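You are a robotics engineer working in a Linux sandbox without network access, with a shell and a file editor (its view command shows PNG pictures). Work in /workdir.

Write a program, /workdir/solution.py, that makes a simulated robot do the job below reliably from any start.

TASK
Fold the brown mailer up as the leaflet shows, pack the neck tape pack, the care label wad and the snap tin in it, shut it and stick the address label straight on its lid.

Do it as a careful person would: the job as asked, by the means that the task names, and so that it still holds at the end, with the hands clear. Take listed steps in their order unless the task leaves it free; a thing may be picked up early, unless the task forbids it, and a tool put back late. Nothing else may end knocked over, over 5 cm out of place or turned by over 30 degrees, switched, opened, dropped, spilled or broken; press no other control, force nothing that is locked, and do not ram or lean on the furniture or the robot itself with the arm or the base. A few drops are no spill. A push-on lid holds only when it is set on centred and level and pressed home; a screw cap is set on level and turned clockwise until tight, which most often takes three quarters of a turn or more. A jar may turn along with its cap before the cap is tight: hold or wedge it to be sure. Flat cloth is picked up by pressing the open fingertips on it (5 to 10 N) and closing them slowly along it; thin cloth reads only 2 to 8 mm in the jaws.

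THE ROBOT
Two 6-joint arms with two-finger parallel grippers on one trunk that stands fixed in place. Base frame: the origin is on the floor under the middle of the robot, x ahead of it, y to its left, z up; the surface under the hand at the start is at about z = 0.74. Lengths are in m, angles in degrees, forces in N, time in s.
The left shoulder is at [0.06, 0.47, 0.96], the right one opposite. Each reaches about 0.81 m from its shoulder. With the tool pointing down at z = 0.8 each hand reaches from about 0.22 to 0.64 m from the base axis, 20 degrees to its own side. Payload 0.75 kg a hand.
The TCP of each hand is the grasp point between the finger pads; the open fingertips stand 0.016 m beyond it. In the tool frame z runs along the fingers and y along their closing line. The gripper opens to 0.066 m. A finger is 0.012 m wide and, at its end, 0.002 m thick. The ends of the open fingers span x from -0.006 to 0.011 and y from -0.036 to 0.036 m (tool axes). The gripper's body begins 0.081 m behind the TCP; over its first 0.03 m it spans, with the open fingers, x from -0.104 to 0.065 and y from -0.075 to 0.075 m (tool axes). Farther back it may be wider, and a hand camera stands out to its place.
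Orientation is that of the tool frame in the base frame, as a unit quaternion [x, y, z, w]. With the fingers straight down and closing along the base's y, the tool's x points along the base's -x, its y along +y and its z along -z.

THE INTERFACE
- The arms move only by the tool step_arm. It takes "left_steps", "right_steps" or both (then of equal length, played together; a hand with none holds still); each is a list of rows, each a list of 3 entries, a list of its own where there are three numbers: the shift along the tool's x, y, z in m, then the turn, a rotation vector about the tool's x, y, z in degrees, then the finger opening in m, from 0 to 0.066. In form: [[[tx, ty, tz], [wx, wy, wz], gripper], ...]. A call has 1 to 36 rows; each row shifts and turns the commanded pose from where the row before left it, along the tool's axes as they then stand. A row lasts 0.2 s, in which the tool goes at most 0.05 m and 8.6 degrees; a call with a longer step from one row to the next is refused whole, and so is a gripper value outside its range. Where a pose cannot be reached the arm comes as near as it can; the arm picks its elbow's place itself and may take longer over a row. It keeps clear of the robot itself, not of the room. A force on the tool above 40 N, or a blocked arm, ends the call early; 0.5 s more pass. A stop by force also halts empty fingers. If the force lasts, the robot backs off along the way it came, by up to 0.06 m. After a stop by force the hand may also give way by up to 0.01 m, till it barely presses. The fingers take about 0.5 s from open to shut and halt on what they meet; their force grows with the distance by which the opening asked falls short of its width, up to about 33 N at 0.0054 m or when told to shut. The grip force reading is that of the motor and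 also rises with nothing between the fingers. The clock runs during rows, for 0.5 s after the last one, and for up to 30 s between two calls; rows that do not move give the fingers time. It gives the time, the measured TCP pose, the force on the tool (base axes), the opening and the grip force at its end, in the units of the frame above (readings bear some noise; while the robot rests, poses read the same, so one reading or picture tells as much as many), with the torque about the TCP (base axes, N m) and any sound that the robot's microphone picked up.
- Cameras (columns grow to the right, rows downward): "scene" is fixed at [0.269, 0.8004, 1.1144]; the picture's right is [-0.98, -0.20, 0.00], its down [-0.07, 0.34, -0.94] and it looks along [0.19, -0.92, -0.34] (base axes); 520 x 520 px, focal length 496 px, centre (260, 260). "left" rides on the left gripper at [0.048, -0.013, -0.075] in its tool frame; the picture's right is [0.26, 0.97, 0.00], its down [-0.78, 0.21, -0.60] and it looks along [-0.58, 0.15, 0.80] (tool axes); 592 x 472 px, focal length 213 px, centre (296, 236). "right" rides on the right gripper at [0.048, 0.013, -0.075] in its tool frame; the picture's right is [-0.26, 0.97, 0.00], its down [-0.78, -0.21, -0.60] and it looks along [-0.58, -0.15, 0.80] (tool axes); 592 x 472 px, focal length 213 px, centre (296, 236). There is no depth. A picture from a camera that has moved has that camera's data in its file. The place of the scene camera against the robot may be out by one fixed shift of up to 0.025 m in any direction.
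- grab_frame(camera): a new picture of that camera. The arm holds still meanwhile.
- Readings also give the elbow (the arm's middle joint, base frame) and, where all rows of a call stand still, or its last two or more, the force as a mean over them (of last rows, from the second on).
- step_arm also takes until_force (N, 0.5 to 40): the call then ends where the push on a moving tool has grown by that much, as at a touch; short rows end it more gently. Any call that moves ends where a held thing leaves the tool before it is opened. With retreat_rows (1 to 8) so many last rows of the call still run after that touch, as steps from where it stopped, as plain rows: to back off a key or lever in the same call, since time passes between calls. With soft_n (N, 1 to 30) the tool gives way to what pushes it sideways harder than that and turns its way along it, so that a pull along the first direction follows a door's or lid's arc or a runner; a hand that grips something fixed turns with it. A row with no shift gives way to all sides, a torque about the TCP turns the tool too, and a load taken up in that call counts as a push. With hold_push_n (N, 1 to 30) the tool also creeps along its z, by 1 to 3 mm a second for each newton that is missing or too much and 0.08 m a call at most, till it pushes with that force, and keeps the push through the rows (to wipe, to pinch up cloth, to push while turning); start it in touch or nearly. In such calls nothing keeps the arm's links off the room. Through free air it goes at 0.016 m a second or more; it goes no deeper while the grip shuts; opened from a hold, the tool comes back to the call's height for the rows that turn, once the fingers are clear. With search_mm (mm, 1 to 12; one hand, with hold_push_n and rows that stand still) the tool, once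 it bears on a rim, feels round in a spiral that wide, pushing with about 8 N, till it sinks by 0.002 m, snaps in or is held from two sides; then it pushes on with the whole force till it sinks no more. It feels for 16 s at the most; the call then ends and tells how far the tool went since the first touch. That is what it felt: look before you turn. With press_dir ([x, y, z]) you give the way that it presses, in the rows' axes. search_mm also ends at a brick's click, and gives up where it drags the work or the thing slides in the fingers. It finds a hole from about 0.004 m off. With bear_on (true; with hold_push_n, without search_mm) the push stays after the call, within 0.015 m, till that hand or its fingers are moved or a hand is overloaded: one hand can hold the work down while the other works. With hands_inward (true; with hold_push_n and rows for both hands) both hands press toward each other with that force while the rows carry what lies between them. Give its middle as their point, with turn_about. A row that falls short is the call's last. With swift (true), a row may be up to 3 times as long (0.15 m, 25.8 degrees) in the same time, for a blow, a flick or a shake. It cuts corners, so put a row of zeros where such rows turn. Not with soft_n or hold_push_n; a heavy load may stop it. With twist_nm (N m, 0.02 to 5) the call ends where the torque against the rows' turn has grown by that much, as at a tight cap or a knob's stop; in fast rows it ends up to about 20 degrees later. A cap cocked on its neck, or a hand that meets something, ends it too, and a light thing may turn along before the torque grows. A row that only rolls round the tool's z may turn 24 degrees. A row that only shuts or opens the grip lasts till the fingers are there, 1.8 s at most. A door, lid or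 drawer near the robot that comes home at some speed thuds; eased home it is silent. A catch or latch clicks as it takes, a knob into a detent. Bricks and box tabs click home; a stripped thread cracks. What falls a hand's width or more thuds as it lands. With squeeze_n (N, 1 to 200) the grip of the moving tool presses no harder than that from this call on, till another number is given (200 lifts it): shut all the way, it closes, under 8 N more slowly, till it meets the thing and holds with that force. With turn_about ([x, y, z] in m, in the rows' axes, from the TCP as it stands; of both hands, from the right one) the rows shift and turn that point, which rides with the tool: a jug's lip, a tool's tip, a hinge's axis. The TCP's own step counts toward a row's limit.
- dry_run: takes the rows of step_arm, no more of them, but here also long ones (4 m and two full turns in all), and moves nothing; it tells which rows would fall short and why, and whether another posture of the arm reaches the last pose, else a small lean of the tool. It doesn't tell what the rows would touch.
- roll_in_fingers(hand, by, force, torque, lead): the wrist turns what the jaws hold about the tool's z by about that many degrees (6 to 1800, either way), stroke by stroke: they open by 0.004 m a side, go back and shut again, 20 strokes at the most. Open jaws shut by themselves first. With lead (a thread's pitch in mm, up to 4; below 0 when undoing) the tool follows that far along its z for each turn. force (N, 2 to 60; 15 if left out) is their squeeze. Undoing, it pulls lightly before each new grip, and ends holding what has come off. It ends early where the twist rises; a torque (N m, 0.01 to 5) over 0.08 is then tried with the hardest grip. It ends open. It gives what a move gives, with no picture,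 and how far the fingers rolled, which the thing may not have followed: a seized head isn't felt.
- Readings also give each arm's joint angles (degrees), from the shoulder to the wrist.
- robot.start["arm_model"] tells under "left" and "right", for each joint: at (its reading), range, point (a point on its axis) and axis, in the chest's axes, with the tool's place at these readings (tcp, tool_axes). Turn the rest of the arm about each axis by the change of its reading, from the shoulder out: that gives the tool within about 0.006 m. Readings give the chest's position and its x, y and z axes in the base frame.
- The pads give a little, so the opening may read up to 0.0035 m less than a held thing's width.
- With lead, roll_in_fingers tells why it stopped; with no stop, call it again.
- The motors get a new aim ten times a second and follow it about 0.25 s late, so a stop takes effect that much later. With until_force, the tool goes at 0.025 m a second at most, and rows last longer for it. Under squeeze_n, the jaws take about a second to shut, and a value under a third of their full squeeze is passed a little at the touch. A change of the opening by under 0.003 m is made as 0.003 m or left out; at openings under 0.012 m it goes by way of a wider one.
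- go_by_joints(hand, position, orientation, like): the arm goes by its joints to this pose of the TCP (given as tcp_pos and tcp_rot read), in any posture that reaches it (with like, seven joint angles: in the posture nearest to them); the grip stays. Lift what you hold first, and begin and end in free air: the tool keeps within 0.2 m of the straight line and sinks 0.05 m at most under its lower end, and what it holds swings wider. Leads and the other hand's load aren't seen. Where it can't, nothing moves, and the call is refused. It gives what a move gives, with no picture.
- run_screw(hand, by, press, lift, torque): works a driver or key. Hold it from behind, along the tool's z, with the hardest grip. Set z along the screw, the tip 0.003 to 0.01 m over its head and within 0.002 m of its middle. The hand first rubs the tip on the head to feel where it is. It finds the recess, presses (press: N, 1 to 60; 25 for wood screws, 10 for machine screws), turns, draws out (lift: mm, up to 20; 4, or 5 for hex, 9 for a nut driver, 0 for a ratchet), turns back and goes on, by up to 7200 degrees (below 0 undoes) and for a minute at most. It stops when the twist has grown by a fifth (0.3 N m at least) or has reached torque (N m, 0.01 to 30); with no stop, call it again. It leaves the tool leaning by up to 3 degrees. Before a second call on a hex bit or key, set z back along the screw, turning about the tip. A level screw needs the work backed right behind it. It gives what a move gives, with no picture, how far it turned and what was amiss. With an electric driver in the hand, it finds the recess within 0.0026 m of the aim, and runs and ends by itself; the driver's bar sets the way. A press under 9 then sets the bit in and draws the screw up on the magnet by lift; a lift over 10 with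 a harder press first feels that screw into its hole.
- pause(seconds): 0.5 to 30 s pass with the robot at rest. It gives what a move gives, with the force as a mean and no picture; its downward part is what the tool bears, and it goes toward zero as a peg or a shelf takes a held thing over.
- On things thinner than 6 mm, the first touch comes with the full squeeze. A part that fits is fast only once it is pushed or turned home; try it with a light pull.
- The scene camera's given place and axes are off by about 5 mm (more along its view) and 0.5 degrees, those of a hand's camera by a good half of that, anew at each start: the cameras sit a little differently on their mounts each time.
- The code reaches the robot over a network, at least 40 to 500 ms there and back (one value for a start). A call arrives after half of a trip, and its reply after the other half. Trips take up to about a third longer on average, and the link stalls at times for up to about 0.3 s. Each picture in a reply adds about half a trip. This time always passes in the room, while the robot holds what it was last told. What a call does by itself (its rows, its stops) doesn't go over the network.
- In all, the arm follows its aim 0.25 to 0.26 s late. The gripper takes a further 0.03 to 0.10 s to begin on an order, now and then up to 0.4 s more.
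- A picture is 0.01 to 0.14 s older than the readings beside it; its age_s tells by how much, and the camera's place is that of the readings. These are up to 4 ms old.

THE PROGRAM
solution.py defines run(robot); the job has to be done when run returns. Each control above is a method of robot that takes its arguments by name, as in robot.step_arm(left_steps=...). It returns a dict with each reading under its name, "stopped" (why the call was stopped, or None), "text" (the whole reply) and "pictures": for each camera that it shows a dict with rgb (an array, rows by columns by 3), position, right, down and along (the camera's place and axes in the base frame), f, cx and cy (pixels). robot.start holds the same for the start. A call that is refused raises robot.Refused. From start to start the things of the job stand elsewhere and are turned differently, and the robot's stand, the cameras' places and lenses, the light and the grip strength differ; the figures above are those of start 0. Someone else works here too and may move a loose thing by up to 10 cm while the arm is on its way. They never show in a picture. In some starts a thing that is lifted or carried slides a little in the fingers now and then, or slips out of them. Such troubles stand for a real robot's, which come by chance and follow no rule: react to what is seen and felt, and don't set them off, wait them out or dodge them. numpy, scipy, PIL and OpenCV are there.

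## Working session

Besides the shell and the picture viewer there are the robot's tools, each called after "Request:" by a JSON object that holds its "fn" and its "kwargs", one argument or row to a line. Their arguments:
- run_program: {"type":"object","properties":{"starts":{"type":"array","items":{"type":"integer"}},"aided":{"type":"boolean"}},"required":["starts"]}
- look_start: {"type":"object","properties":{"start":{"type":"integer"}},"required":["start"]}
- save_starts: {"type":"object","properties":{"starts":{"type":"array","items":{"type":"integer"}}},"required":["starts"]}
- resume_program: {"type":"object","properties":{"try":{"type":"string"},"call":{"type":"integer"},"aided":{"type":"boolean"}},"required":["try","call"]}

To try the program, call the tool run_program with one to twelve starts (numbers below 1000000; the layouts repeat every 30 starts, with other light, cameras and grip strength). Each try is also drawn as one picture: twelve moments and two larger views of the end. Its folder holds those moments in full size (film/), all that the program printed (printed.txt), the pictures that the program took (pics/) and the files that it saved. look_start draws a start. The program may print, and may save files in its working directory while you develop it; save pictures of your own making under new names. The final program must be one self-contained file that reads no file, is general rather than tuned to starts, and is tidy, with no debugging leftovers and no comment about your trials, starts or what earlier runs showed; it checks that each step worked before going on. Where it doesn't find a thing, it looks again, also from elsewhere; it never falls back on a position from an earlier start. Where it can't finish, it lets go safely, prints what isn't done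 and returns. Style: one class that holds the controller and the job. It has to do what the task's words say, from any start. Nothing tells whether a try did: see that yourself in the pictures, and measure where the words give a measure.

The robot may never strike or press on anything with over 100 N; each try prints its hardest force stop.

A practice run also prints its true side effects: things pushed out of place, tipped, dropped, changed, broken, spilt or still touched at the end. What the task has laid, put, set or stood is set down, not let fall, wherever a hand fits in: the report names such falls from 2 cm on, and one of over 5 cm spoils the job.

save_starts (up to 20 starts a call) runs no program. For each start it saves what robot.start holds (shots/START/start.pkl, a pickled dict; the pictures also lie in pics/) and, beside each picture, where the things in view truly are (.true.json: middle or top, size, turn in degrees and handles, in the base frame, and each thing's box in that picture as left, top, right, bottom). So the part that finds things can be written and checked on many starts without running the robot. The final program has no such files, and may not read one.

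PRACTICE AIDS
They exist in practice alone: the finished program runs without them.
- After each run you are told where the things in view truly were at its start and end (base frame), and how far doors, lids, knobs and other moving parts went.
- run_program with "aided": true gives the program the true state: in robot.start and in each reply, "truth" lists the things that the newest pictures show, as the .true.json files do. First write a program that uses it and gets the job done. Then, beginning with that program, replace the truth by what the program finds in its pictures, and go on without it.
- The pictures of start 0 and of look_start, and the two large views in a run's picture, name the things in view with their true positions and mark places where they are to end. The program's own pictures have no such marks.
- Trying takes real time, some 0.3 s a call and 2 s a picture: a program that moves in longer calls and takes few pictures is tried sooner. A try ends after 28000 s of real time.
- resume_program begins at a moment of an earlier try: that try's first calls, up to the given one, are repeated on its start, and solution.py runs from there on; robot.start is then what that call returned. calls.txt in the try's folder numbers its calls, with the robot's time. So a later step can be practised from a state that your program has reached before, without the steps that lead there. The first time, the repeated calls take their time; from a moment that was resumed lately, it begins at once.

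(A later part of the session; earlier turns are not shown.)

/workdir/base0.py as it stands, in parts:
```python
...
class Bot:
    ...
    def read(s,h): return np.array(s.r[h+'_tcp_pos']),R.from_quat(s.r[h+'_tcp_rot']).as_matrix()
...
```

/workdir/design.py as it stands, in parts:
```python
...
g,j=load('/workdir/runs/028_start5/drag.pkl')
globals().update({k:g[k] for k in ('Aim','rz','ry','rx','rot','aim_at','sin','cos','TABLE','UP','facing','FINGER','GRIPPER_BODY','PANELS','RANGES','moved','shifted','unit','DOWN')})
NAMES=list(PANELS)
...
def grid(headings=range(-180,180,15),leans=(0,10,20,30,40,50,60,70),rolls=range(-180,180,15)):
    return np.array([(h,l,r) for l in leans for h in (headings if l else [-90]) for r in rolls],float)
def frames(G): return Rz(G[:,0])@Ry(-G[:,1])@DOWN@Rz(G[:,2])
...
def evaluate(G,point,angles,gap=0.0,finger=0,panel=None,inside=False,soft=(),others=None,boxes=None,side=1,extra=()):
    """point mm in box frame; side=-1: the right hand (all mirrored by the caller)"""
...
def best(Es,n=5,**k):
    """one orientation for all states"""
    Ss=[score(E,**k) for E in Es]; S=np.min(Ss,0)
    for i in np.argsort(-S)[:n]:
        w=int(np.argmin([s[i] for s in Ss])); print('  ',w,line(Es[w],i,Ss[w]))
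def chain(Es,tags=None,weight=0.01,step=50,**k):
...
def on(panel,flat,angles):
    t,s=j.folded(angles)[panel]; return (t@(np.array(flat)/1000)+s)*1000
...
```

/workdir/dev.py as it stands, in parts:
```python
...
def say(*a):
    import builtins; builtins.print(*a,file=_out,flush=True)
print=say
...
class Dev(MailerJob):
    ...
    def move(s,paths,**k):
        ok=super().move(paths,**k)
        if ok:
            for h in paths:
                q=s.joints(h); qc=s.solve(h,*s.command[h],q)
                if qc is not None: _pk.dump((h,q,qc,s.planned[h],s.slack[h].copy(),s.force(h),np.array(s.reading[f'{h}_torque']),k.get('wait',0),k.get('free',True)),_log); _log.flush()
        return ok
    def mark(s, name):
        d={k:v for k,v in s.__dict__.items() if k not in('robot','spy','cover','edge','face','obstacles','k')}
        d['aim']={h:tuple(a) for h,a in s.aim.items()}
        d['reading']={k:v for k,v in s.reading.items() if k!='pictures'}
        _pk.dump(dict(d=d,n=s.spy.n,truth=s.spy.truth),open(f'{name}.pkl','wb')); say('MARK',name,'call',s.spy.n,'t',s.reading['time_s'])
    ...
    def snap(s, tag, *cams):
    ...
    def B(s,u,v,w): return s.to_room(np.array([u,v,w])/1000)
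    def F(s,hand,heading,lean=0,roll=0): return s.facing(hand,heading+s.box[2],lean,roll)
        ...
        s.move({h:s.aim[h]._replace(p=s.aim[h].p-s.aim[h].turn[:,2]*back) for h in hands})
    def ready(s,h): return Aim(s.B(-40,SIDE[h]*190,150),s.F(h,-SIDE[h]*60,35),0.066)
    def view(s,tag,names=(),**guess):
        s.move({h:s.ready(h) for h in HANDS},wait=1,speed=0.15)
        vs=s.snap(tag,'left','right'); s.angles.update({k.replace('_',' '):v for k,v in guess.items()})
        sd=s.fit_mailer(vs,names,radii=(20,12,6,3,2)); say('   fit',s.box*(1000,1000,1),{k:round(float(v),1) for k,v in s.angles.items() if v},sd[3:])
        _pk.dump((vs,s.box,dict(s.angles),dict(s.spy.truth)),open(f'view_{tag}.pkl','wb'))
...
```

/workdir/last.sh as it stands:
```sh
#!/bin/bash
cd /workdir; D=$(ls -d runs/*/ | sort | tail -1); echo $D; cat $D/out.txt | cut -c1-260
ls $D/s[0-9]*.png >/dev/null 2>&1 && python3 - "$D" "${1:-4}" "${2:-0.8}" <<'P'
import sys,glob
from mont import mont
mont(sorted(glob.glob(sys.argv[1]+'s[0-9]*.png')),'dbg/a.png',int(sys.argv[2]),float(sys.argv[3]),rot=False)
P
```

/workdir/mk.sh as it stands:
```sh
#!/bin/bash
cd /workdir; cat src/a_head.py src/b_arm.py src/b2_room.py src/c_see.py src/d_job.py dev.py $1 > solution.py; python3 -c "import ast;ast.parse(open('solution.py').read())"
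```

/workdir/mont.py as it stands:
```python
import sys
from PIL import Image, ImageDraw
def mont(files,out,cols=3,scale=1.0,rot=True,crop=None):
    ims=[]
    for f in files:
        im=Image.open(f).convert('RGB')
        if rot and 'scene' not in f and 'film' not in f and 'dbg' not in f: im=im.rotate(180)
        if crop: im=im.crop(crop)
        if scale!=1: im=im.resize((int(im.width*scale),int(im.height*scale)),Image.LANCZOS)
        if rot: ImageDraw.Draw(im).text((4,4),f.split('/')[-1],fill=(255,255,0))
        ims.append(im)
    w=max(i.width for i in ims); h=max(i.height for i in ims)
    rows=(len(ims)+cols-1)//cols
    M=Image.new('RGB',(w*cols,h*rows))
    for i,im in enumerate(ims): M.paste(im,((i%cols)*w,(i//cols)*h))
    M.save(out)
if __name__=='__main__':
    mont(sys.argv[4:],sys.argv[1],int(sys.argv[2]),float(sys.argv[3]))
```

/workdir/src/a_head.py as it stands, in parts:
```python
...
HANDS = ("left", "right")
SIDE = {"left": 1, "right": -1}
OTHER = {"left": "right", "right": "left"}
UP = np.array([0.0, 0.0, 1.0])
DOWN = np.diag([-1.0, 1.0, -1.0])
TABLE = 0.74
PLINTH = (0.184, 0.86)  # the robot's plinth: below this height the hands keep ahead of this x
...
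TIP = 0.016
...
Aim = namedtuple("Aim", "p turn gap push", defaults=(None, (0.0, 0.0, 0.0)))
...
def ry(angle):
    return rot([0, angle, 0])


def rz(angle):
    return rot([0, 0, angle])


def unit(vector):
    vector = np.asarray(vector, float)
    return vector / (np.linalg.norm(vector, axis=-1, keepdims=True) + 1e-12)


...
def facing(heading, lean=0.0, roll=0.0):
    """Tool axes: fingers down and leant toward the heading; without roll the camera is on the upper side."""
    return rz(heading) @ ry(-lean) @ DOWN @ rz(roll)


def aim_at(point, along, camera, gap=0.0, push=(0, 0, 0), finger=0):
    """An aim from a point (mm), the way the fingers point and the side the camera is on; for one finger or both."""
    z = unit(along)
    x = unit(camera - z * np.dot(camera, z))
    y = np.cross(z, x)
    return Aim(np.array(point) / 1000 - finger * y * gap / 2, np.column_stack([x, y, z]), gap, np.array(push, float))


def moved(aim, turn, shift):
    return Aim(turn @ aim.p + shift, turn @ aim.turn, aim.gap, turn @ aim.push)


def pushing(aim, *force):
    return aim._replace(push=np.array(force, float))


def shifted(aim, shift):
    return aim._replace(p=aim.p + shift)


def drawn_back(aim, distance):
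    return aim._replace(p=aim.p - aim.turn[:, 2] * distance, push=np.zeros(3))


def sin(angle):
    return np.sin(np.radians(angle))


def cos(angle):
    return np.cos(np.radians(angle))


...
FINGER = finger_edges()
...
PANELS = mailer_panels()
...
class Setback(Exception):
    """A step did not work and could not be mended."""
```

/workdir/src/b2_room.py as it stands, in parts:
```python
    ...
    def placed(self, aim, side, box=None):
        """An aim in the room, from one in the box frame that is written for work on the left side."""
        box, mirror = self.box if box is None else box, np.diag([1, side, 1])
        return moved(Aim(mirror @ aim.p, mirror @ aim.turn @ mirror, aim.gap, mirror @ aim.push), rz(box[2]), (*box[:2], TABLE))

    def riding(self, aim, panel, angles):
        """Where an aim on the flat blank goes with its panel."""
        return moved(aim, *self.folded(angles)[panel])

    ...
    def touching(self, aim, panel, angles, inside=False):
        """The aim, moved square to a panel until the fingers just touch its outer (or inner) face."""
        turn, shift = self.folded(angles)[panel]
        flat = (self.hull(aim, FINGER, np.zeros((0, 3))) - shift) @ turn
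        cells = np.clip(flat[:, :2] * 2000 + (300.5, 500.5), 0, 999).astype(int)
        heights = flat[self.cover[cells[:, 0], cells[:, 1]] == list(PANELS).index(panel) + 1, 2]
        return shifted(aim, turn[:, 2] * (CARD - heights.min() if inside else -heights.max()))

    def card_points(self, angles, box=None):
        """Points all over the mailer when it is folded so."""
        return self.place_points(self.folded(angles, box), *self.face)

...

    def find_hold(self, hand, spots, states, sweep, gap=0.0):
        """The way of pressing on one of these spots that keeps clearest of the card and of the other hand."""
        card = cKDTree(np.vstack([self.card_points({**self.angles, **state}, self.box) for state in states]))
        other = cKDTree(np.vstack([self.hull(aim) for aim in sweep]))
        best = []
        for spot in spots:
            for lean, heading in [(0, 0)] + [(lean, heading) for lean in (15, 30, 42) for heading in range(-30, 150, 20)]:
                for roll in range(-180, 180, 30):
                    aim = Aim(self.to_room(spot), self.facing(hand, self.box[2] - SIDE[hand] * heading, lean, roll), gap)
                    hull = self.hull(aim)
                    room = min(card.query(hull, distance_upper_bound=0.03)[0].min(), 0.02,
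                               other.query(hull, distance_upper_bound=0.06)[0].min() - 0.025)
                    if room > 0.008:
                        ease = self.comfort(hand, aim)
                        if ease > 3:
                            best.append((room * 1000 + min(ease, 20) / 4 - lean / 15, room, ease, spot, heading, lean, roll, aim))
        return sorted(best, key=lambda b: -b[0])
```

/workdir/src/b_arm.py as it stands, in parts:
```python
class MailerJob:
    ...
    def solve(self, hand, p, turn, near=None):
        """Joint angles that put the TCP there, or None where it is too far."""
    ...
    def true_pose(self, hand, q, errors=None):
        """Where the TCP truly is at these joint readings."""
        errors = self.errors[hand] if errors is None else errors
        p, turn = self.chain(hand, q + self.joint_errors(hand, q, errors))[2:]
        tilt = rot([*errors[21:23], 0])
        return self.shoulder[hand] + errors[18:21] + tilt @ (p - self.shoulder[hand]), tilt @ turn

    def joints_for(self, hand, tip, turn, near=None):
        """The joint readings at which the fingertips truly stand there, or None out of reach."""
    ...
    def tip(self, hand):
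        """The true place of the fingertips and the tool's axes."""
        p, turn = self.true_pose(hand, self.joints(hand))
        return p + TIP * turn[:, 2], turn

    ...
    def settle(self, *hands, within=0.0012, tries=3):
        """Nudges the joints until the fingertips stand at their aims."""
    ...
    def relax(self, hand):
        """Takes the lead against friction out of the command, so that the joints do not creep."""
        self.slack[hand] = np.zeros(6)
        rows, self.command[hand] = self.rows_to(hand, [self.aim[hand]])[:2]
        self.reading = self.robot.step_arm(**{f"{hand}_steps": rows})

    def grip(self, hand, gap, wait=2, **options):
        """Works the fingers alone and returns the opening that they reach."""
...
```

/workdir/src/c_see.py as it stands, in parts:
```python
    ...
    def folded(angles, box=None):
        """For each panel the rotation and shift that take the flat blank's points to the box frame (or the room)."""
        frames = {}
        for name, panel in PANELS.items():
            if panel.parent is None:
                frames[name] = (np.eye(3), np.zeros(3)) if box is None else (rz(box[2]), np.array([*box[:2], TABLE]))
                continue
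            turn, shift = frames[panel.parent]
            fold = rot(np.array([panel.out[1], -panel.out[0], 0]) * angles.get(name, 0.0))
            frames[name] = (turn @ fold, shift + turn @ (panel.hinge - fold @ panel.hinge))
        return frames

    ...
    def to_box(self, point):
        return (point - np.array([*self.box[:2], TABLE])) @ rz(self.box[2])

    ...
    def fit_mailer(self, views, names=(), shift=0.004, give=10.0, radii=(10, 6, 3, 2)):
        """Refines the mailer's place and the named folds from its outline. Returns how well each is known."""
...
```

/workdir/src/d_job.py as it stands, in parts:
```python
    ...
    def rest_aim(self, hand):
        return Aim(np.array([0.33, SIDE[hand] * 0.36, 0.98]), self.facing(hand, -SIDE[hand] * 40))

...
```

```bash
cd /workdir && python3 - <<'E'
p='src/a_head.py'; s=open(p).read()
old=s[s.index("def aim_at("):s.index("def moved(")]
new='''def pointing(along, camera):
    """Tool axes from the way the fingers point and the side the camera is on."""
    z = unit(along)
    x = unit(camera - z * np.dot(camera, z))
    return np.column_stack([x, np.cross(z, x), z])


def pose(point, turn, gap=0.0, push=(0, 0, 0), finger=0):
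    """An aim from millimetres: for the point between the fingertips, or for the tip of one finger (1 or -1)."""
    return Aim((np.array(point) - finger * turn[:, 1] * gap / 2) / 1000, turn, gap / 1000, np.array(push, float))


'''
s=s.replace(old,new); open(p,'w').write(s)
p='src/b2_room.py'; s=open(p).read()
s=s.replace('''    def riding(self''','''    def play(self, hand, *aims, **options):
        """Takes a hand through aims in the box frame; they are written for the left hand and mirrored for the right."""
        return self.move({hand: [self.placed(aim, SIDE[hand]) for aim in aims]}, **options)

    def press_on(self, hand, aim, force, above=0.06):
        """Brings the shut fingers down on the card and leaves them pressing."""
        self.play(hand, drawn_back(aim, above), speed=0.15)
        self.play(hand, shifted(aim, UP * 0.004), speed=0.08)
        self.play(hand, pushing(aim, 0, 0, -force), speed=0.02, free=False, wait=1)
        self.relax(hand)

    def let_up(self, *hands, back=0.06):
        self.move({h: pushing(shifted(self.aim[h], UP * 0.006), 0, 0, 0) for h in hands}, speed=0.02, free=False)
        self.move({h: drawn_back(self.aim[h], back) for h in hands})

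    def riding(self''')
open(p,'w').write(s)
s=open('design.py').read().replace("'aim_at'","'pose','pointing'"); open('design.py','w').write(s)
E
cat > e18.py <<'E'
def run(robot):
    j=Dev(robot,'/workdir/runs/025_start5/back2.pkl'); j.angles.update(back=0,lid=0)
    L,R='left','right'
    j.press_on(R,pose((-20,45,4),facing(-10,30,90)),14)
    # chain pry test
    T=facing(-90,14,-90); D,H=8,7
    def ch(v,w,h=0,d=0): return pose((0,v,w),T,40,(0,-h,-d),1)
    j.play(L,ch(230,60),ch(230,7)); j.settle(L)
    j.play(L,ch(230,2),ch(230,2,0,D),speed=0.02,free=False,wait=1)
    w0=j.to_box(j.tip(L)[0]+j.tip(L)[1][:,1]*0.02)[2]*1000; say('w0',w0)
    j.play(L,ch(223.5,w0,H,D),speed=0.02,free=False,wait=1)
    j.play(L,ch(223.5,w0,H,D*.6),ch(223.5,w0,H,D*.3),ch(223.5,w0,H),ch(223.3,w0+5,H),ch(222.5,w0+16,H),speed=0.05,free=False); j.snap('chain',L)
    j.play(L,ch(235,w0+16),ch(235,70)); j.snap('off',L)
    U=170
    def fork(v,a,lift=2,roll=None): return pose((56.6+(U-56.6)*cos(a),v,lift+(U-56.6)*sin(a)),facing(-90,52,90+(0.95*a if roll is None else roll)),40,finger=-1)
    j.play(L,pose((100,200,120),facing(-90,35,0),40),fork(150,0,60),fork(145,0,6),speed=0.15); j.play(L,fork(98,0,6),speed=0.05)
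    j.play(L,fork(88,7,roll=0),fork(76,14),*[fork(66,a) for a in (22,30,45,60,75,90,100)],speed=0.08,wait=1); j.snap('100',L)
    def pin(b,skew=33,gap=0,up=0.0): return shifted(j.riding(pose((U,66,1.5),pointing((-sin(skew),-cos(skew),0),np.array((1.,0,0))),gap),'lid',{'back':b}),UP*up)
    j.play(L,pin(92,gap=40),speed=0.05); say('gap',j.grip(L,0)); j.snap('pinch',L)
    j.let_up(R); j.move({R:j.ready(R)._replace(p=j.B(-20,-260,150))})
    j.mark('pinched')
    j.play(L,pin(100,up=0.003),speed=0.05); j.box=np.array([0.385,0.04,0]); j.play(L,pin(110,up=0.003),speed=0.05); j.snap('carried',R)
    for top in (135,143,150):
        j.play(L,*[pin(b,up=0.003) for b in (120,130,top)],speed=0.08,wait=1); j.snap(f'at{top}',R)
        j.play(L,*[pin(b,up=0.012) for b in (130,110,90,70)],speed=0.1,wait=2); j.snap(f'rest',R)
    j.play(L,pin(60),pin(52),speed=0.05,wait=1); j.snap('tipped',R,'scene'); j.mark('tipped')
E
./mk.sh e18.py
```

```text
(no output)
```

Request:
{"fn": "resume_program", "kwargs": {
  "try": "025_start5",
  "call": 79,
  "aided": true
}}

```text
start 5: the program crashed; ended at 136 s after 14 calls; force stops 0; side effects: tp box is still touched; picture: runs/035_start5/film.png
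truly, at the start (base frame, m): brown mailer middle [0.35, 0.013, 0.741], turned -90.0 degrees; neck tape pack middle [0.432, 0.344, 0.756], turned 131.0 degrees; brown mailer inside top [0.354, 0.013, 0.743], turned -90.0 degrees; care label wad middle [0.531, 0.441, 0.757], turned 138.0 degrees; snap tin middle [0.48, 0.397, 0.757], turned 134.0 degrees; address label middle [0.355, -0.283, 0.816], turned -94.0 degrees; brown mailer front wall middle [0.263, 0.013, 0.741], turned to 0.0 degrees (shut 90.0, open 0.0); brown mailer right front ear middle [0.263, -0.102, 0.741], turned to -0.0 degrees (shut 90.0, open 0.0); trim board middle [0.481, 0.392, 0.744], turned 134.0 degrees; brown mailer right outer wall middle [0.35, -0.112, 0.741], turned to -0.0 degrees (shut 90.0, open 0.0); brown mailer left front ear middle [0.264, 0.128, 0.741], turned to -0.0 degrees (shut 90.0, open 0.0); brown mailer right wall top middle [0.35, -0.147, 0.741], turned to 0.0 degrees (shut 90.0, open 0.0); brown mailer back wall middle [0.439, 0.013, 0.741], turned to -0.0 degrees (shut 90.0, open 0.0); brown mailer left outer wall middle [0.351, 0.138, 0.741], turned to -0.0 degrees (shut 90.0, open 0.0); brown mailer right back ear middle [0.437, -0.102, 0.741], turned to 0.0 degrees (shut 90.0, open 0.0); brown mailer right inner wall middle [0.35, -0.181, 0.741], turned to 0.0 degrees (shut 90.0, open 0.0)
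truly, at the end (base frame, m): brown mailer middle [0.348, 0.008, 0.741], turned -91.0 degrees; neck tape pack middle [0.432, 0.344, 0.756], turned 131.0 degrees; brown mailer inside top [0.352, 0.008, 0.743], turned -91.0 degrees; care label wad middle [0.531, 0.441, 0.757], turned 138.0 degrees; snap tin middle [0.48, 0.397, 0.757], turned 134.0 degrees; address label middle [0.355, -0.283, 0.816], turned -94.0 degrees; brown mailer front wall middle [0.261, 0.01, 0.742], turned to 0.0 degrees (shut 90.0, open 0.0); brown mailer right outer wall middle [0.346, -0.117, 0.742], turned to 0.1 degrees (shut 90.0, open 0.0); brown mailer left inner wall middle [0.352, 0.203, 0.743], turned to 0.7 degrees (shut 90.0, open 0.0); brown mailer right front ear middle [0.259, -0.105, 0.742], turned to 0.0 degrees (shut 90.0, open 0.0); brown mailer left wall top middle [0.351, 0.168, 0.742], turned to 0.6 degrees (shut 90.0, open 0.0); brown mailer right wall top middle [0.345, -0.151, 0.742], turned to 0.3 degrees (shut 90.0, open 0.0); brown mailer back wall middle [0.436, 0.007, 0.742], turned to 0.1 degrees (shut 90.0, open 0.0); brown mailer left outer wall middle [0.351, 0.133, 0.742], turned to 0.2 degrees (shut 90.0, open 0.0); brown mailer right back ear middle [0.433, -0.108, 0.742], turned to 0.0 degrees (shut 90.0, open 0.0); brown mailer right inner wall middle [0.344, -0.186, 0.742], turned to -0.0 degrees (shut 90.0, open 0.0)
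truly, parts that move: brown mailer front wall turns from 90 (shut) to 0 (open) degrees: 0 at the start, 0 to 0 on the way, 0 at the end; brown mailer right front ear turns from 90 (shut) to 0 (open) degrees: -0 at the start, -0 to -0 on the way, 0 at the end; brown mailer right outer wall turns from 90 (shut) to 0 (open) degrees: -0 at the start, -0 to 0.1 on the way, 0.1 at the end; brown mailer left front ear turns from 90 (shut) to 0 (open) degrees: -0 at the start, -0 to -0 on the way, 0 at the end; brown mailer right wall top turns from 90 (shut) to 0 (open) degrees: 0 at the start, 0 to 0.3 on the way, 0.3 at the end; brown mailer back wall turns from 90 (shut) to 0 (open) degrees: -0 at the start, -0 to 0.2 on the way, 0.1 at the end; brown mailer left outer wall turns from 90 (shut) to 0 (open) degrees: -0 at the start, -0 to 0.2 on the way, 0.2 at the end; brown mailer right back ear turns from 90 (shut) to 0 (open) degrees: 0 at the start, 0 to 0 on the way, 0 at the end
Traceback (most recent call last):
  File "solution.py", line 888, in run
    j.play(L,pose((100,200,120),facing(-90,35,0),40),fork(150,0,60),fork(145,0,6),speed=0.15); j.play(L,fork(98,0,6),speed=0.05)
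    ~~~~~~^^^^^^^^^^^^^^^^^^^^^^^^^^^^^^^^^^^^^^^^^^^^^^^^^^^^^^^^^^^^^^^^^^^^^^^^^^^^^^^^^^^
  File "solution.py", line 401, in play
    return self.move({hand: [self.placed(aim, SIDE[hand]) for aim in aims]}, **options)
           ~~~~~~~~~^^^^^^^^^^^^^^^^^^^^^^^^^^^^^^^^^^^^^^^^^^^^^^^^^^^^^^^^^^^^^^^^^^^
  File "solution.py", line 803, in move
    ok=super().move(paths,**k)
  File "solution.py", line 342, in move
    self.rows_to(h, steps[h][::2] + steps[h][-1:])
    ~~~~~~~~~~~~^^^^^^^^^^^^^^^^^^^^^^^^^^^^^^^^^^
  File "solution.py", line 312, in rows_to
    raise Setback(f"the {hand} hand cannot reach {np.round(aim.p, 3)}")
<run_path>.Setback: the left hand cannot reach [0.5 0.2 0.8]
```

```bash
cd /workdir && ./last.sh 4 0.7
```

```text
runs/035_start5/
w0 1.0797092908084727
[91] chain box [0.348, 0.009, 0.741] -1 t0 L=5? lt=6 li=6 lw=24? | l[  0.9 199.8  20.5] F[-2 11 -4] r[-19.9 -47.6   5. ] F[ 2  0 16]
[93] off box [0.348, 0.008, 0.741] -1 t0 L=5? lw=24? | l[ -0.6 214.9  72.4] F[-2  0 -6] r[-19.8 -47.4   5.5] F[ 2  0 17]
```

```bash
cd /workdir && cat > t1.py <<'E'
from design import *
for box in ((0.35,0.013,0),(0.31,0.04,0),(0.33,0.08,10),(0.32,0.0,-10)):
  j.box=np.array(box); print(box)
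  for h in (-90,-75,-60):
   o=''
   for a,v in ((0,145),(0,98),(14,76),(30,66)):
    A=j.placed(pose((56.6+113*cos(a),v,6+113*sin(a)),facing(h,52,90+0.95*a),40,finger=-1),1)
    o+=str(j.solve('left',A.p-0.016*A.turn[:,2],A.turn).round().astype(int))
   print(h,o)
E
python3 t1.py
```

```text
(0.35, 0.013, 0)
-90 [ 19  51  84  70  52 149][ 24  53  78  71  50 154][ 26  50  78  69  49 145][ 28  45  82  69  48 132]
-75 [ 21  46  95  87  40 144][ 26  48  89  87  36 149][ 29  45  89  84  35 142][ 31  40  92  82  33 130]
-60 [ 25  43 102 111  29 133][ 30  45  97 111  25 137][ 33  42  96 107  22 132][ 36  37  98 104  19 122]
(0.31, 0.04, 0)
-90 [ 17  45  97  75  51 139][ 23  47  93  77  48 143][ 25  43  93  76  47 135][ 27  38  97  75  46 122]
-75 [ 19  41 107  94  41 133][ 25  43 102  96  37 136][ 29  39 102  94  35 129][ 31  34 105  93  33 118]
-60 [ 24  38 114 120  33 121][ 30  40 109 124  29 123][ 33  36 108 122  25 115][ 36  31 111 120  22 104]
(0.33, 0.08, 10)
-90 [  9  40 110  83  49 130][ 15  41 105  86  46 134][ 19  38 106  84  44 126][ 21  32 109  84  43 114]
-75 [ 12  36 119 105  41 121][ 19  38 114 109  37 125][ 23  34 114 107  34 117][ 25  29 116 105  32 106]
-60 [ 17  34 125 133  36 109][ 24  36 119 139  31 110][ 28  32 119 139  26 101][ 31  27 120 139  23  89]
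(0.32, 0.0, -10)
-90 [ 23  56  71  64  59 154][ 28  58  67  64  57 159][ 30  55  68  63  56 149][ 32  49  73  64  55 135]
-75 [ 24  50  85  77  45 151][ 30  52  80  77  42 156][ 33  49  81  75  40 148][ 34  44  85  74  39 135]
-60 [ 28  46  94  96  32 144][ 33  48  89  96  28 149][ 36  45  89  92  26 142][ 38  40  93  90  24 131]
```

```bash
cd /workdir && python3 - <<'E'
p='src/b2_room.py'; s=open(p).read()
s=s[:s.index("    def find_hold")]
s+='''    def travel(self, hand, goal):
        """Goes to an aim in free air by turning the joints, swerving toward the resting place as far as needed."""
        rest = self.rest_aim(hand)
        first, last, home = self.planned[hand], *(self.joints_for(hand, aim.p, aim.turn) for aim in (goal, rest))
        if last is None:
            raise Setback(f"the {hand} hand cannot reach {np.round(goal.p, 3)}")
        things = cKDTree(np.vstack([self.card_points(self.angles, self.box), self.obstacles.data,
                                    self.hull(self.aim[OTHER[hand]])]))

        def room(aim):
            hull = self.hull(aim, FINGER[::3])
            return min(things.query(hull, distance_upper_bound=0.04)[0].min(), 0.03, hull[:, 2].min() - TABLE,
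                       np.maximum(hull[:, 0] - PLINTH[0], hull[:, 2] - PLINTH[1]).min() + 0.02)

        routes = []
        for pull in (0.0, 0.2, 0.4, 0.7, 1.0):
            corners = [first, *(q + pull * (home - q) * (1, 1, 1, 1, 1, 0.5) for q in (first, last)), last]
            aims = []
            for a, b in zip(corners, corners[1:]):
                for q in np.linspace(a, b, int(np.ceil(max(abs(b - a) / (4, 4, 5, 7, 7, 7.5)))) + 1)[1:]:
                    p, turn = self.true_pose(hand, q)
                    aims.append(Aim(p + TIP * turn[:, 2], turn, goal.gap))
            routes.append((min(map(room, aims + [goal])), -pull, aims + [goal]))
            if routes[-1][0] > min(room(goal), room(self.aim[hand])) - 0.003:
                break
        return self.move({hand: max(routes, key=lambda route: route[:2])[2]}, speed=0.24, spin=42)

    def reach(self, hand, aim):
        return self.travel(hand, self.placed(aim, SIDE[hand]))
'''
s=s.replace("        self.play(hand, drawn_back(aim, above), speed=0.15)\n","        self.reach(hand, drawn_back(aim, above))\n")
open(p,'w').write(s)
s=open('e18.py').read()
a=s.index("    # chain pry"); b=s.index("    U=170")
s=s[:a]+s[b:]
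s=s.replace("j.play(L,pose((100,200,120),facing(-90,35,0),40),fork(150,0,60),fork(145,0,6),speed=0.15)","j.reach(L,fork(160,0,50)); j.play(L,fork(145,0,6))")
s=s.replace("j.move({R:j.ready(R)._replace(p=j.B(-20,-260,150))})","j.reach(R,pose((-30,270,150),facing(-75,40,0),66))")
open('e18.py','w').write(s)
E
./mk.sh e18.py
```

```text
(no output)
```

Request:
{"fn": "resume_program", "kwargs": {
  "try": "025_start5",
  "call": 79,
  "aided": true
}}

```text
start 5: the program ran to its end; ended at 181 s after 34 calls; force stops 0; side effects: tp box lid is still touched; tp box left dust is still touched; picture: runs/036_start5/film.png
truly, at the start (base frame, m): brown mailer middle [0.35, 0.013, 0.741], turned -90.0 degrees; neck tape pack middle [0.432, 0.344, 0.756], turned 131.0 degrees; brown mailer inside top [0.354, 0.013, 0.743], turned -90.0 degrees; care label wad middle [0.531, 0.441, 0.757], turned 138.0 degrees; snap tin middle [0.48, 0.397, 0.757], turned 134.0 degrees; address label middle [0.355, -0.283, 0.816], turned -94.0 degrees; brown mailer front wall middle [0.263, 0.013, 0.741], turned to 0.0 degrees (shut 90.0, open 0.0); brown mailer right front ear middle [0.263, -0.102, 0.741], turned to -0.0 degrees (shut 90.0, open 0.0); trim board middle [0.481, 0.392, 0.744], turned 134.0 degrees; brown mailer right outer wall middle [0.35, -0.112, 0.741], turned to -0.0 degrees (shut 90.0, open 0.0); brown mailer left front ear middle [0.264, 0.128, 0.741], turned to -0.0 degrees (shut 90.0, open 0.0); brown mailer right wall top middle [0.35, -0.147, 0.741], turned to 0.0 degrees (shut 90.0, open 0.0); brown mailer back wall middle [0.439, 0.013, 0.741], turned to -0.0 degrees (shut 90.0, open 0.0); brown mailer left outer wall middle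 [0.351, 0.138, 0.741], turned to -0.0 degrees (shut 90.0, open 0.0); brown mailer right back ear middle [0.437, -0.102, 0.741], turned to 0.0 degrees (shut 90.0, open 0.0); brown mailer right inner wall middle [0.35, -0.181, 0.741], turned to 0.0 degrees (shut 90.0, open 0.0)
truly, at the end (base frame, m): brown mailer middle [0.383, 0.027, 0.754], turned -90.0 degrees; neck tape pack middle [0.432, 0.344, 0.756], turned 131.0 degrees; brown mailer inside top [0.387, 0.027, 0.755], turned -90.0 degrees; care label wad middle [0.531, 0.441, 0.757], turned 138.0 degrees; snap tin middle [0.48, 0.397, 0.757], turned 134.0 degrees; address label middle [0.355, -0.283, 0.816], turned -94.0 degrees; brown mailer left lid wing middle [0.511, 0.134, 0.835], turned to 5.8 degrees (shut 90.0, open 0.0); brown mailer lid middle [0.512, 0.028, 0.836], turned to -0.2 degrees (shut 90.0, open 0.0); brown mailer left back ear middle [0.458, 0.142, 0.765], turned to -0.9 degrees (shut 90.0, open 0.0); brown mailer tuck flap middle [0.564, 0.03, 0.901], turned to 0.6 degrees (shut 90.0, open 0.0); brown mailer back wall middle [0.458, 0.027, 0.769], turned to 62.3 degrees (shut 90.0, open 0.0); brown mailer left outer wall middle [0.384, 0.152, 0.752], turned to 1.4 degrees (shut 90.0, open 0.0); label feeder middle [0.416, -0.287, 0.777], turned -94.0 degrees; brown mailer left wall top middle [0.384, 0.187, 0.752], turned to 0.1 degrees (shut 90.0, open 0.0); brown mailer left inner wall middle [0.385, 0.222, 0.753], turned to 0.0 degrees (shut 90.0, open 0.0); brown mailer right inner wall middle [0.382, -0.167, 0.759], turned to -0.0 degrees (shut 90.0, open 0.0)
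truly, parts that move: brown mailer front wall turns from 90 (shut) to 0 (open) degrees: 0 at the start, 0 to 1 on the way, 1 at the end; brown mailer right front ear turns from 90 (shut) to 0 (open) degrees: -0 at the start, -0 to -0 on the way, 0 at the end; brown mailer right outer wall turns from 90 (shut) to 0 (open) degrees: -0 at the start, -0 to -0 on the way, 0 at the end; brown mailer left front ear turns from 90 (shut) to 0 (open) degrees: -0 at the start, -0 to 0.8 on the way, 0.8 at the end; brown mailer right wall top turns from 90 (shut) to 0 (open) degrees: 0 at the start, 0 to 0.3 on the way, 0.3 at the end; brown mailer back wall turns from 90 (shut) to 0 (open) degrees: -0 at the start, -0 to 139.1 on the way, 62.3 at the end; brown mailer left outer wall turns from 90 (shut) to 0 (open) degrees: -0 at the start, -0 to 1.4 on the way, 1.4 at the end; brown mailer right back ear turns from 90 (shut) to 0 (open) degrees: 0 at the start, 0 to 0 on the way, 0 at the end
```

```bash
cd /workdir && ./last.sh 4 0.7
```

```text
runs/036_start5/
[89] 100 box [0.351, 0.008, 0.741] -4 t0 B=101 L=7 lw=25 | l[ 16.2  66.7 114.6] F[ 9 -3 -5] r[-19.2 -48.3   5.2] F[ 3 -1 17]
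gap 0.0027
[92] pinch box [0.351, 0.008, 0.741] -4 t0 B=92 L=3 lw=10 | l[ 56.3  67.  116. ] F[-3  5  3] r[-19.3 -48.3   5.2] F[ 3  0 15]
MARK pinched call 95 t 154.5
[98] carried box [0.365, 0.03, 0.742] 0 t0 F=1 B=97 L=11 lw=6 | l[ 17.   63.9 113.2] F[ 5 -5 -3] r[ -66.3 -298.9  152.3] F[ 6  2 -2]
[100] at135 box [0.371, 0.028, 0.741] -1 t0 F=1 B=126 L=9 lw=7 | l[-25.3  62.6  89.1] F[ 2 -2  6] r[ -66.7 -299.2  151.9] F[ 6  2 -2]
[102] rest box [0.378, 0.033, 0.748] 0 t4 F=1? B=64 L=1 lw=7 | l[ 94.6  67.4 118.5] F[-10   2   1] r[ -67.  -299.5  151.8] F[ 5  1 -2]
[104] at143 box [0.374, 0.03, 0.742] -1 t0 F=1 B=136 L=8 lbe=-1 lw=7 | l[-33.9  66.   76.5] F[ 3 -2  5] r[ -66.9 -299.7  151.8] F[ 4  1 -3]
[106] rest box [0.381, 0.03, 0.747] -1 t3 F=1? B=66 lbe=-1 lw=7 | l[ 96.8  66.4 115.4] F[-10   4   2] r[ -67.2 -300.   152. ] F[ 3  1 -1]
[108] at150 box [0.378, 0.025, 0.741] -1 t0 F=1 B=139 L=12 lfe=1 lbe=-5 lw=6 | l[-35.9  62.6  67.1] F[ 4 -3  6] r[ -67.2 -300.   152.1] F[ 2  2 -2]
[110] rest box [0.379, 0.029, 0.749] -1 t4 F=1? B=66 lfe=1? lbe=-1 lw=7 | l[ 94.2  67.2 117.8] F[-10   2   2] r[ -67.1 -300.   152.4] F[ 2  1 -2]
[113] tipped box [0.383, 0.027, 0.754] 0 t11 F=1? B=62 lfe=1? lbe=-1 lo=1 lw=6 | l[127.   66.2  90.9] F[-13   4   4] r[ -67.1 -300.   152.5] F[ 2  1 -1]
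MARK tipped call 113 t 180.2
```

View /workdir/dbg/a.png

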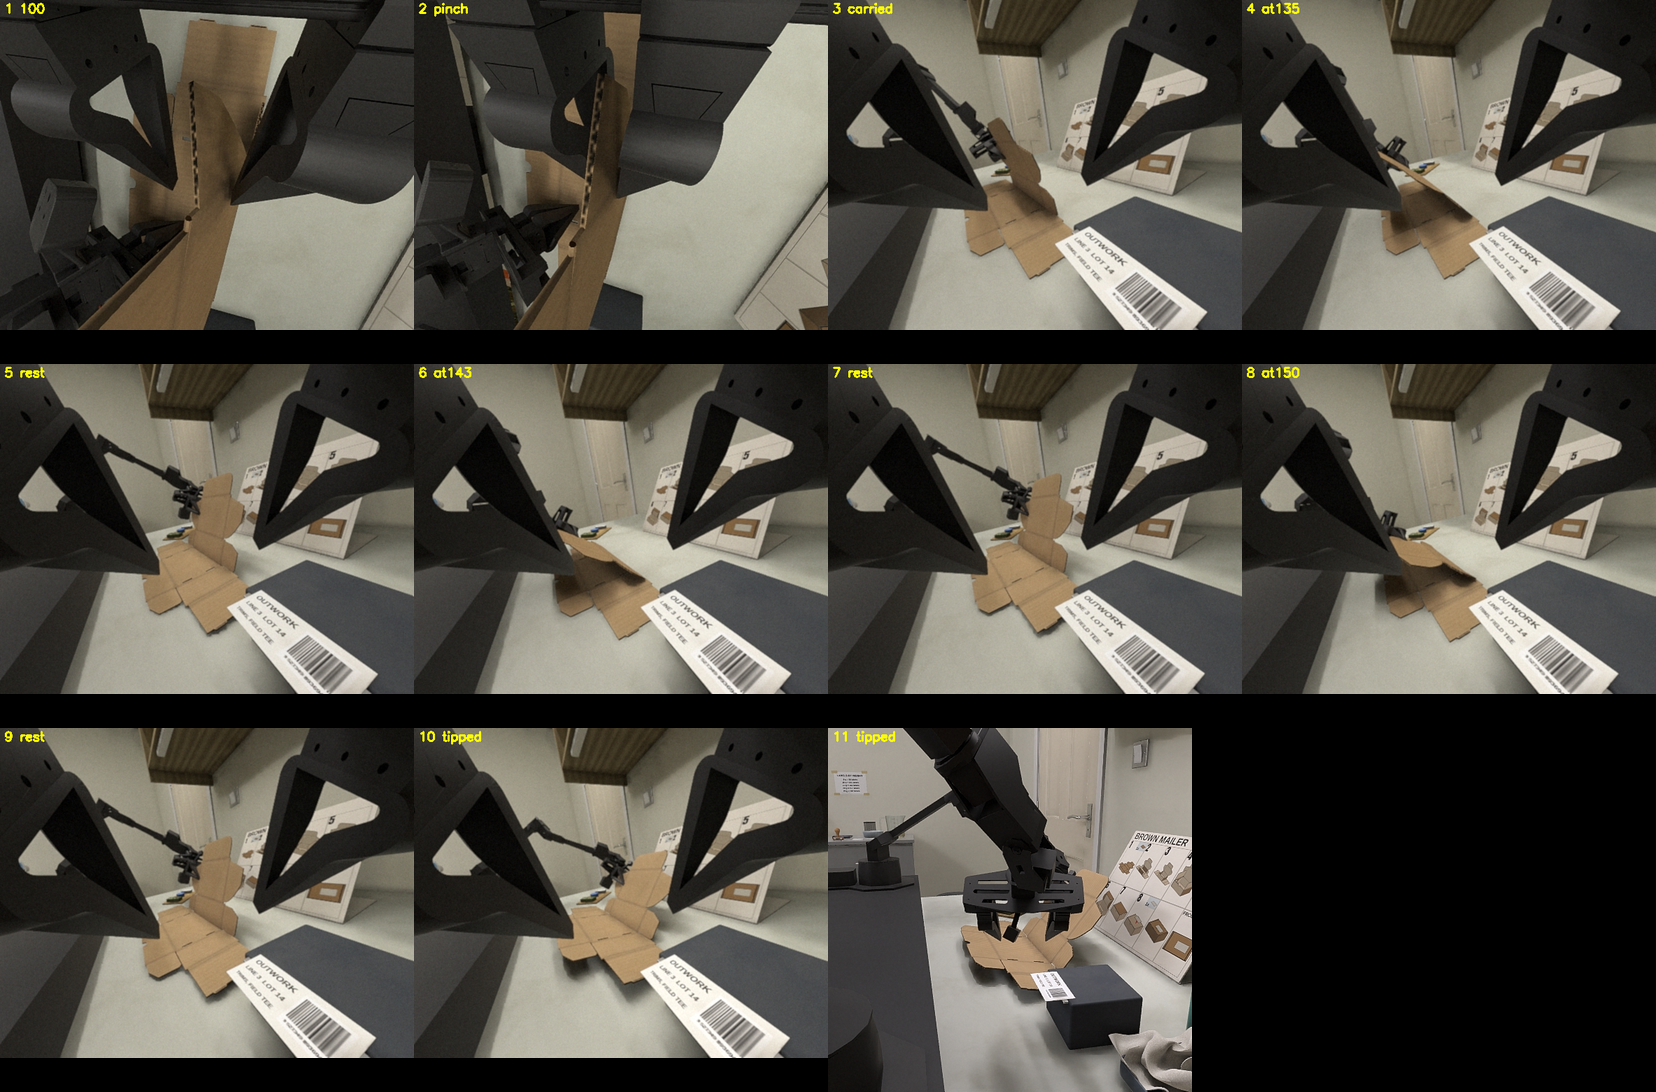

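```bash
cd /workdir && cat > t1.py <<'E'
from design import *
G=grid(range(-150,60,15),(0,10,20,30,40,50))
for gap,V in ((0,30),(0,55),(0.05,0)):
  Es=[];bs=(45,70,95,120,142)
  for b in bs:
    A={'back':78,'front':b}
    Es.append(evaluate(G,on('front',(-104,V,0),A),A,gap=gap,panel='front'))
  print('gap',gap,V);H=chain(Es,bs,low=40,dmax=15)
  if V==30: H0=H
G=grid()
for spot in ((25,60,3),(25,80,3),(10,105,3),(0,150,3),(-20,175,3)):
  print(spot); best([evaluate(G,spot,{'back':78,'front':142},soft=['floor','left outer','left top','left inner'],others=H0*(1,-1,1),extra=[{'front':b} for b in (90,105,120,132)])],3,low=80)
E
python3 t1.py
```

```text
gap 0 30
   45 [30 10 30] S=1.02 ease=18 pl=-1 low=84 body=40 fing=30 oth=99 d=28 q=[ 68  43  82 -12  57  75]
   70 [30 10 30] S=3.00 ease=18 pl=26 low=112 body=40 fing=30 oth=99 d=11 q=[ 66  42  78 -11  61  71]
   95 [30 10 30] S=3.00 ease=16 pl=51 low=119 body=40 fing=30 oth=99 d=5 q=[ 63  43  74 -11  64  68]
   120 [-15  10 -15] S=3.00 ease=19 pl=69 low=115 body=40 fing=30 oth=99 d=4 q=[60 40 80 -9 53 65]
   142 [-15  10 -15] S=3.00 ease=15 pl=84 low=104 body=22 fing=30 oth=99 d=2 q=[58 43 78 -9 52 63]
gap 0 55
   45 [45 10 45] S=0.53 ease=21 pl=-3 low=83 body=40 fing=24 oth=99 d=31 q=[ 67  41  87 -11  57  74]
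   70 [45 10 45] S=3.00 ease=21 pl=25 low=112 body=40 fing=28 oth=99 d=11 q=[ 64  39  83 -11  62  70]
   95 [45 10 45] S=3.00 ease=18 pl=50 low=120 body=40 fing=30 oth=99 d=5 q=[ 62  41  79 -11  64  66]
   120 [45 10 45] S=3.00 ease=15 pl=71 low=116 body=33 fing=30 oth=99 d=4 q=[ 59  43  75 -11  65  64]
   142 [15 10 15] S=3.00 ease=16 pl=82 low=104 body=22 fing=30 oth=99 d=2 q=[ 58  42  79 -12  56  64]
gap 0.05 0
   45 [-15  10 -15] S=1.30 ease=18 pl=1 low=85 body=40 fing=30 oth=99 d=26 q=[ 69  43  82 -11  50  75]
   70 [-15  10 -15] S=3.00 ease=18 pl=27 low=112 body=40 fing=30 oth=99 d=11 q=[ 66  42  78 -10  54  71]
   95 [-15  10 -15] S=3.00 ease=16 pl=52 low=119 body=40 fing=30 oth=99 d=5 q=[63 43 74 -9 56 68]
   120 [-15  20 -15] S=3.00 ease=18 pl=58 low=100 body=40 fing=30 oth=99 d=5 q=[ 64  42  80 -21  47  77]
   142 [-15  20 -15] S=3.00 ease=15 pl=73 low=89 body=40 fing=30 oth=99 d=4 q=[ 63  44  78 -20  47  75]
(25, 60, 3)
   0 [-105   30  165] S=0.73 ease=11 pl=99 low=44 body=6 fing=8 oth=30 d=0 q=[ 39  46  84  41  44 100]
   0 [ -90   40 -180] S=0.71 ease=16 pl=99 low=18 body=5 fing=10 oth=38 d=0 q=[38 43 97 69 33 70]
   0 [-105   30  -15] S=0.66 ease=11 pl=99 low=40 body=6 fing=8 oth=20 d=0 q=[ 39  46  84  41  44 -80]
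(25, 80, 3)
   0 [-90  40 -15] S=1.18 ease=18 pl=99 low=22 body=8 fing=10 oth=49 d=0 q=[ 36  42 100  71  34 -99]
   0 [-90  40 165] S=1.16 ease=18 pl=99 low=16 body=8 fing=10 oth=55 d=0 q=[ 36  42 100  71  34  81]
   0 [ -90   40 -105] S=1.10 ease=18 pl=99 low=26 body=8 fing=5 oth=48 d=0 q=[ 36  42 100  71  34  -9]
(10, 105, 3)
   0 [-105   30  150] S=1.54 ease=18 pl=99 low=46 body=11 fing=8 oth=58 d=0 q=[ 36  41  96  45  41 106]
   0 [-105   40 -105] S=1.47 ease=17 pl=99 low=26 body=19 fing=7 oth=60 d=0 q=[ 32  43  98  61  45 -15]
   0 [-90  40 -15] S=1.37 ease=21 pl=99 low=22 body=21 fing=6 oth=58 d=0 q=[  34   39  107   76   33 -107]
(0, 150, 3)
   0 [-90  10 150] S=2.95 ease=21 pl=83 low=88 body=22 fing=11 oth=57 d=0 q=[ 41  35 101  12  38 152]
   0 [-75  10  75] S=2.93 ease=19 pl=62 low=78 body=20 fing=11 oth=39 d=0 q=[  42   34  102    9   35 -115]
   0 [-120   10   45] S=2.83 ease=21 pl=71 low=74 body=21 fing=11 oth=49 d=0 q=[  40   37   96   14   46 -135]
(-20, 175, 3)
   0 [-165   10   90] S=3.00 ease=22 pl=87 low=80 body=36 fing=12 oth=60 d=0 q=[ 40  37  97  10  52 138]
   0 [-165   10 -165] S=3.00 ease=22 pl=97 low=90 body=23 fing=17 oth=57 d=0 q=[40 37 97 10 52 33]
   0 [-150   10 -150] S=3.00 ease=23 pl=95 low=88 body=27 fing=19 oth=60 d=0 q=[39 36 99 12 49 31]
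```

```bash
cd /workdir && python3 - <<'E'
p='src/c_see.py'; s=open(p).read()
s=s.replace('''                frames[name] = (np.eye(3), np.zeros(3)) if box is None else (rz(box[2]), np.array([*box[:2], TABLE]))
''','''                tilt, heel = ry(angles.get("floor", 0.0)), PANELS["back"].hinge
                shift = heel - tilt @ heel + UP * angles.get("lift", 0.0) / 1000
                frames[name] = (tilt, shift) if box is None else (rz(box[2]) @ tilt, rz(box[2]) @ shift + (*box[:2], TABLE))
''')
open(p,'w').write(s)
p='src/a_head.py'; s=open(p).read()
s=s.replace("without roll the camera is on the upper side","without roll the camera is on the lower side"); open(p,'w').write(s)
s=open('dev.py').read()
s=s.replace("def ready(s,h): return Aim(s.B(-40,SIDE[h]*190,150),s.F(h,-SIDE[h]*60,35),0.066)","def ready(s,h): return s.placed(pose((-40,190,150),facing(-60,35),0),SIDE[h])")
s=s.replace("        s.move({h:s.ready(h) for h in HANDS},wait=1,speed=0.15)\n","        for h in HANDS: s.travel(h,s.ready(h))\n")
open('dev.py','w').write(s)
E
cat > e19.py <<'E'
def run(robot):
    j=Dev(robot,'/workdir/runs/036_start5/tipped.pkl')
    L,R='left','right'; U=170
    def pin(b,skew=33,gap=0,up=0.0): return shifted(j.riding(pose((U,66,1.5),pointing((-sin(skew),-cos(skew),0),np.array((1.,0,0))),gap),'lid',{'back':b}),UP*up)
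    j.play(L,pin(50,up=0.045),pin(32,up=0.05),speed=0.06,wait=2)
    j.angles.update(back=62,floor=30,lift=50,lid=0)
    def wall(tilt,f,lift=0,gap=0,r=-100): return j.riding(pose((r,40,1.5),pointing((cos(12),-sin(12),0),np.array((0,1.,0))),gap),'front',{'floor':tilt,'front':f,'lift':lift})
    a=wall(30,0,50,66); a=a._replace(turn=wall(30,15).turn)
    j.reach(R,drawn_back(a,0.06)); vs=j.snap('before',R,L)
    say(j.fit_mailer(vs,('floor','back','lift'),radii=(30,20,12,6,3,2)),j.box,{k:round(v,1) for k,v in j.angles.items() if v})
    t,l=j.angles['floor'],j.angles['lift']
    a=wall(t,0,l,66)._replace(turn=wall(t,10).turn)
    j.play(R,drawn_back(a,0.04),a,speed=0.06); say('gap',j.grip(R,0)); j.snap('grasp',R)
    j.grip(L,0.04); j.move({L:shifted(drawn_back(j.aim[L],0.09),UP*0.01)},speed=0.06); j.snap('free',L)
    j.reach(L,pose((0,260,150),facing(-75,40,0),0))
    j.play(R,wall(t,10,0),wall(t*0.7,35,-1),wall(t*0.35,62,-2),wall(0,90,-1),speed=0.06); j.snap('90',L)
    j.play(R,wall(0,100),wall(0,115),speed=0.06); j.snap('115',L)
    j.play(R,wall(0,100),wall(0,80),wall(0,60,1),speed=0.06); j.grip(R,0.04); j.move({R:drawn_back(j.aim[R],0.05)})
    j.angles.update(floor=0,lift=0,front=48,back=75)
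    j.view('front',('front','back','lid')); j.mark('front')
    j.press_on(L,pose((-10,150,4),facing(-75,10,75)),12)
    def push(b): return j.touching(pose(j.riding(pose((-104,0,0),DOWN),'front',{'front':b}).p*1000,facing(0,10,0),50),'front',{'front':b})
    b0=j.angles['front']-10
    j.reach(R,shifted(push(b0),UP*0.04+(-0.005,0,0))); j.play(R,push(b0),speed=0.05)
    for top in (140,150):
        j.play(R,*[push(b) for b in np.linspace(b0+10,top,8)],speed=0.06,wait=1,free=False); j.snap(f'at{top}',R,L)
        b0=60; j.play(R,*[push(b) for b in np.linspace(top,b0,6)],speed=0.08,wait=2); j.snap('rest',R)
    j.move({R:shifted(j.aim[R],UP*0.06)}); j.let_up(L)
    j.view('front2',('front','back','lid'),front=80); j.mark('front2')
E
./mk.sh e19.py
```

```text
(no output)
```

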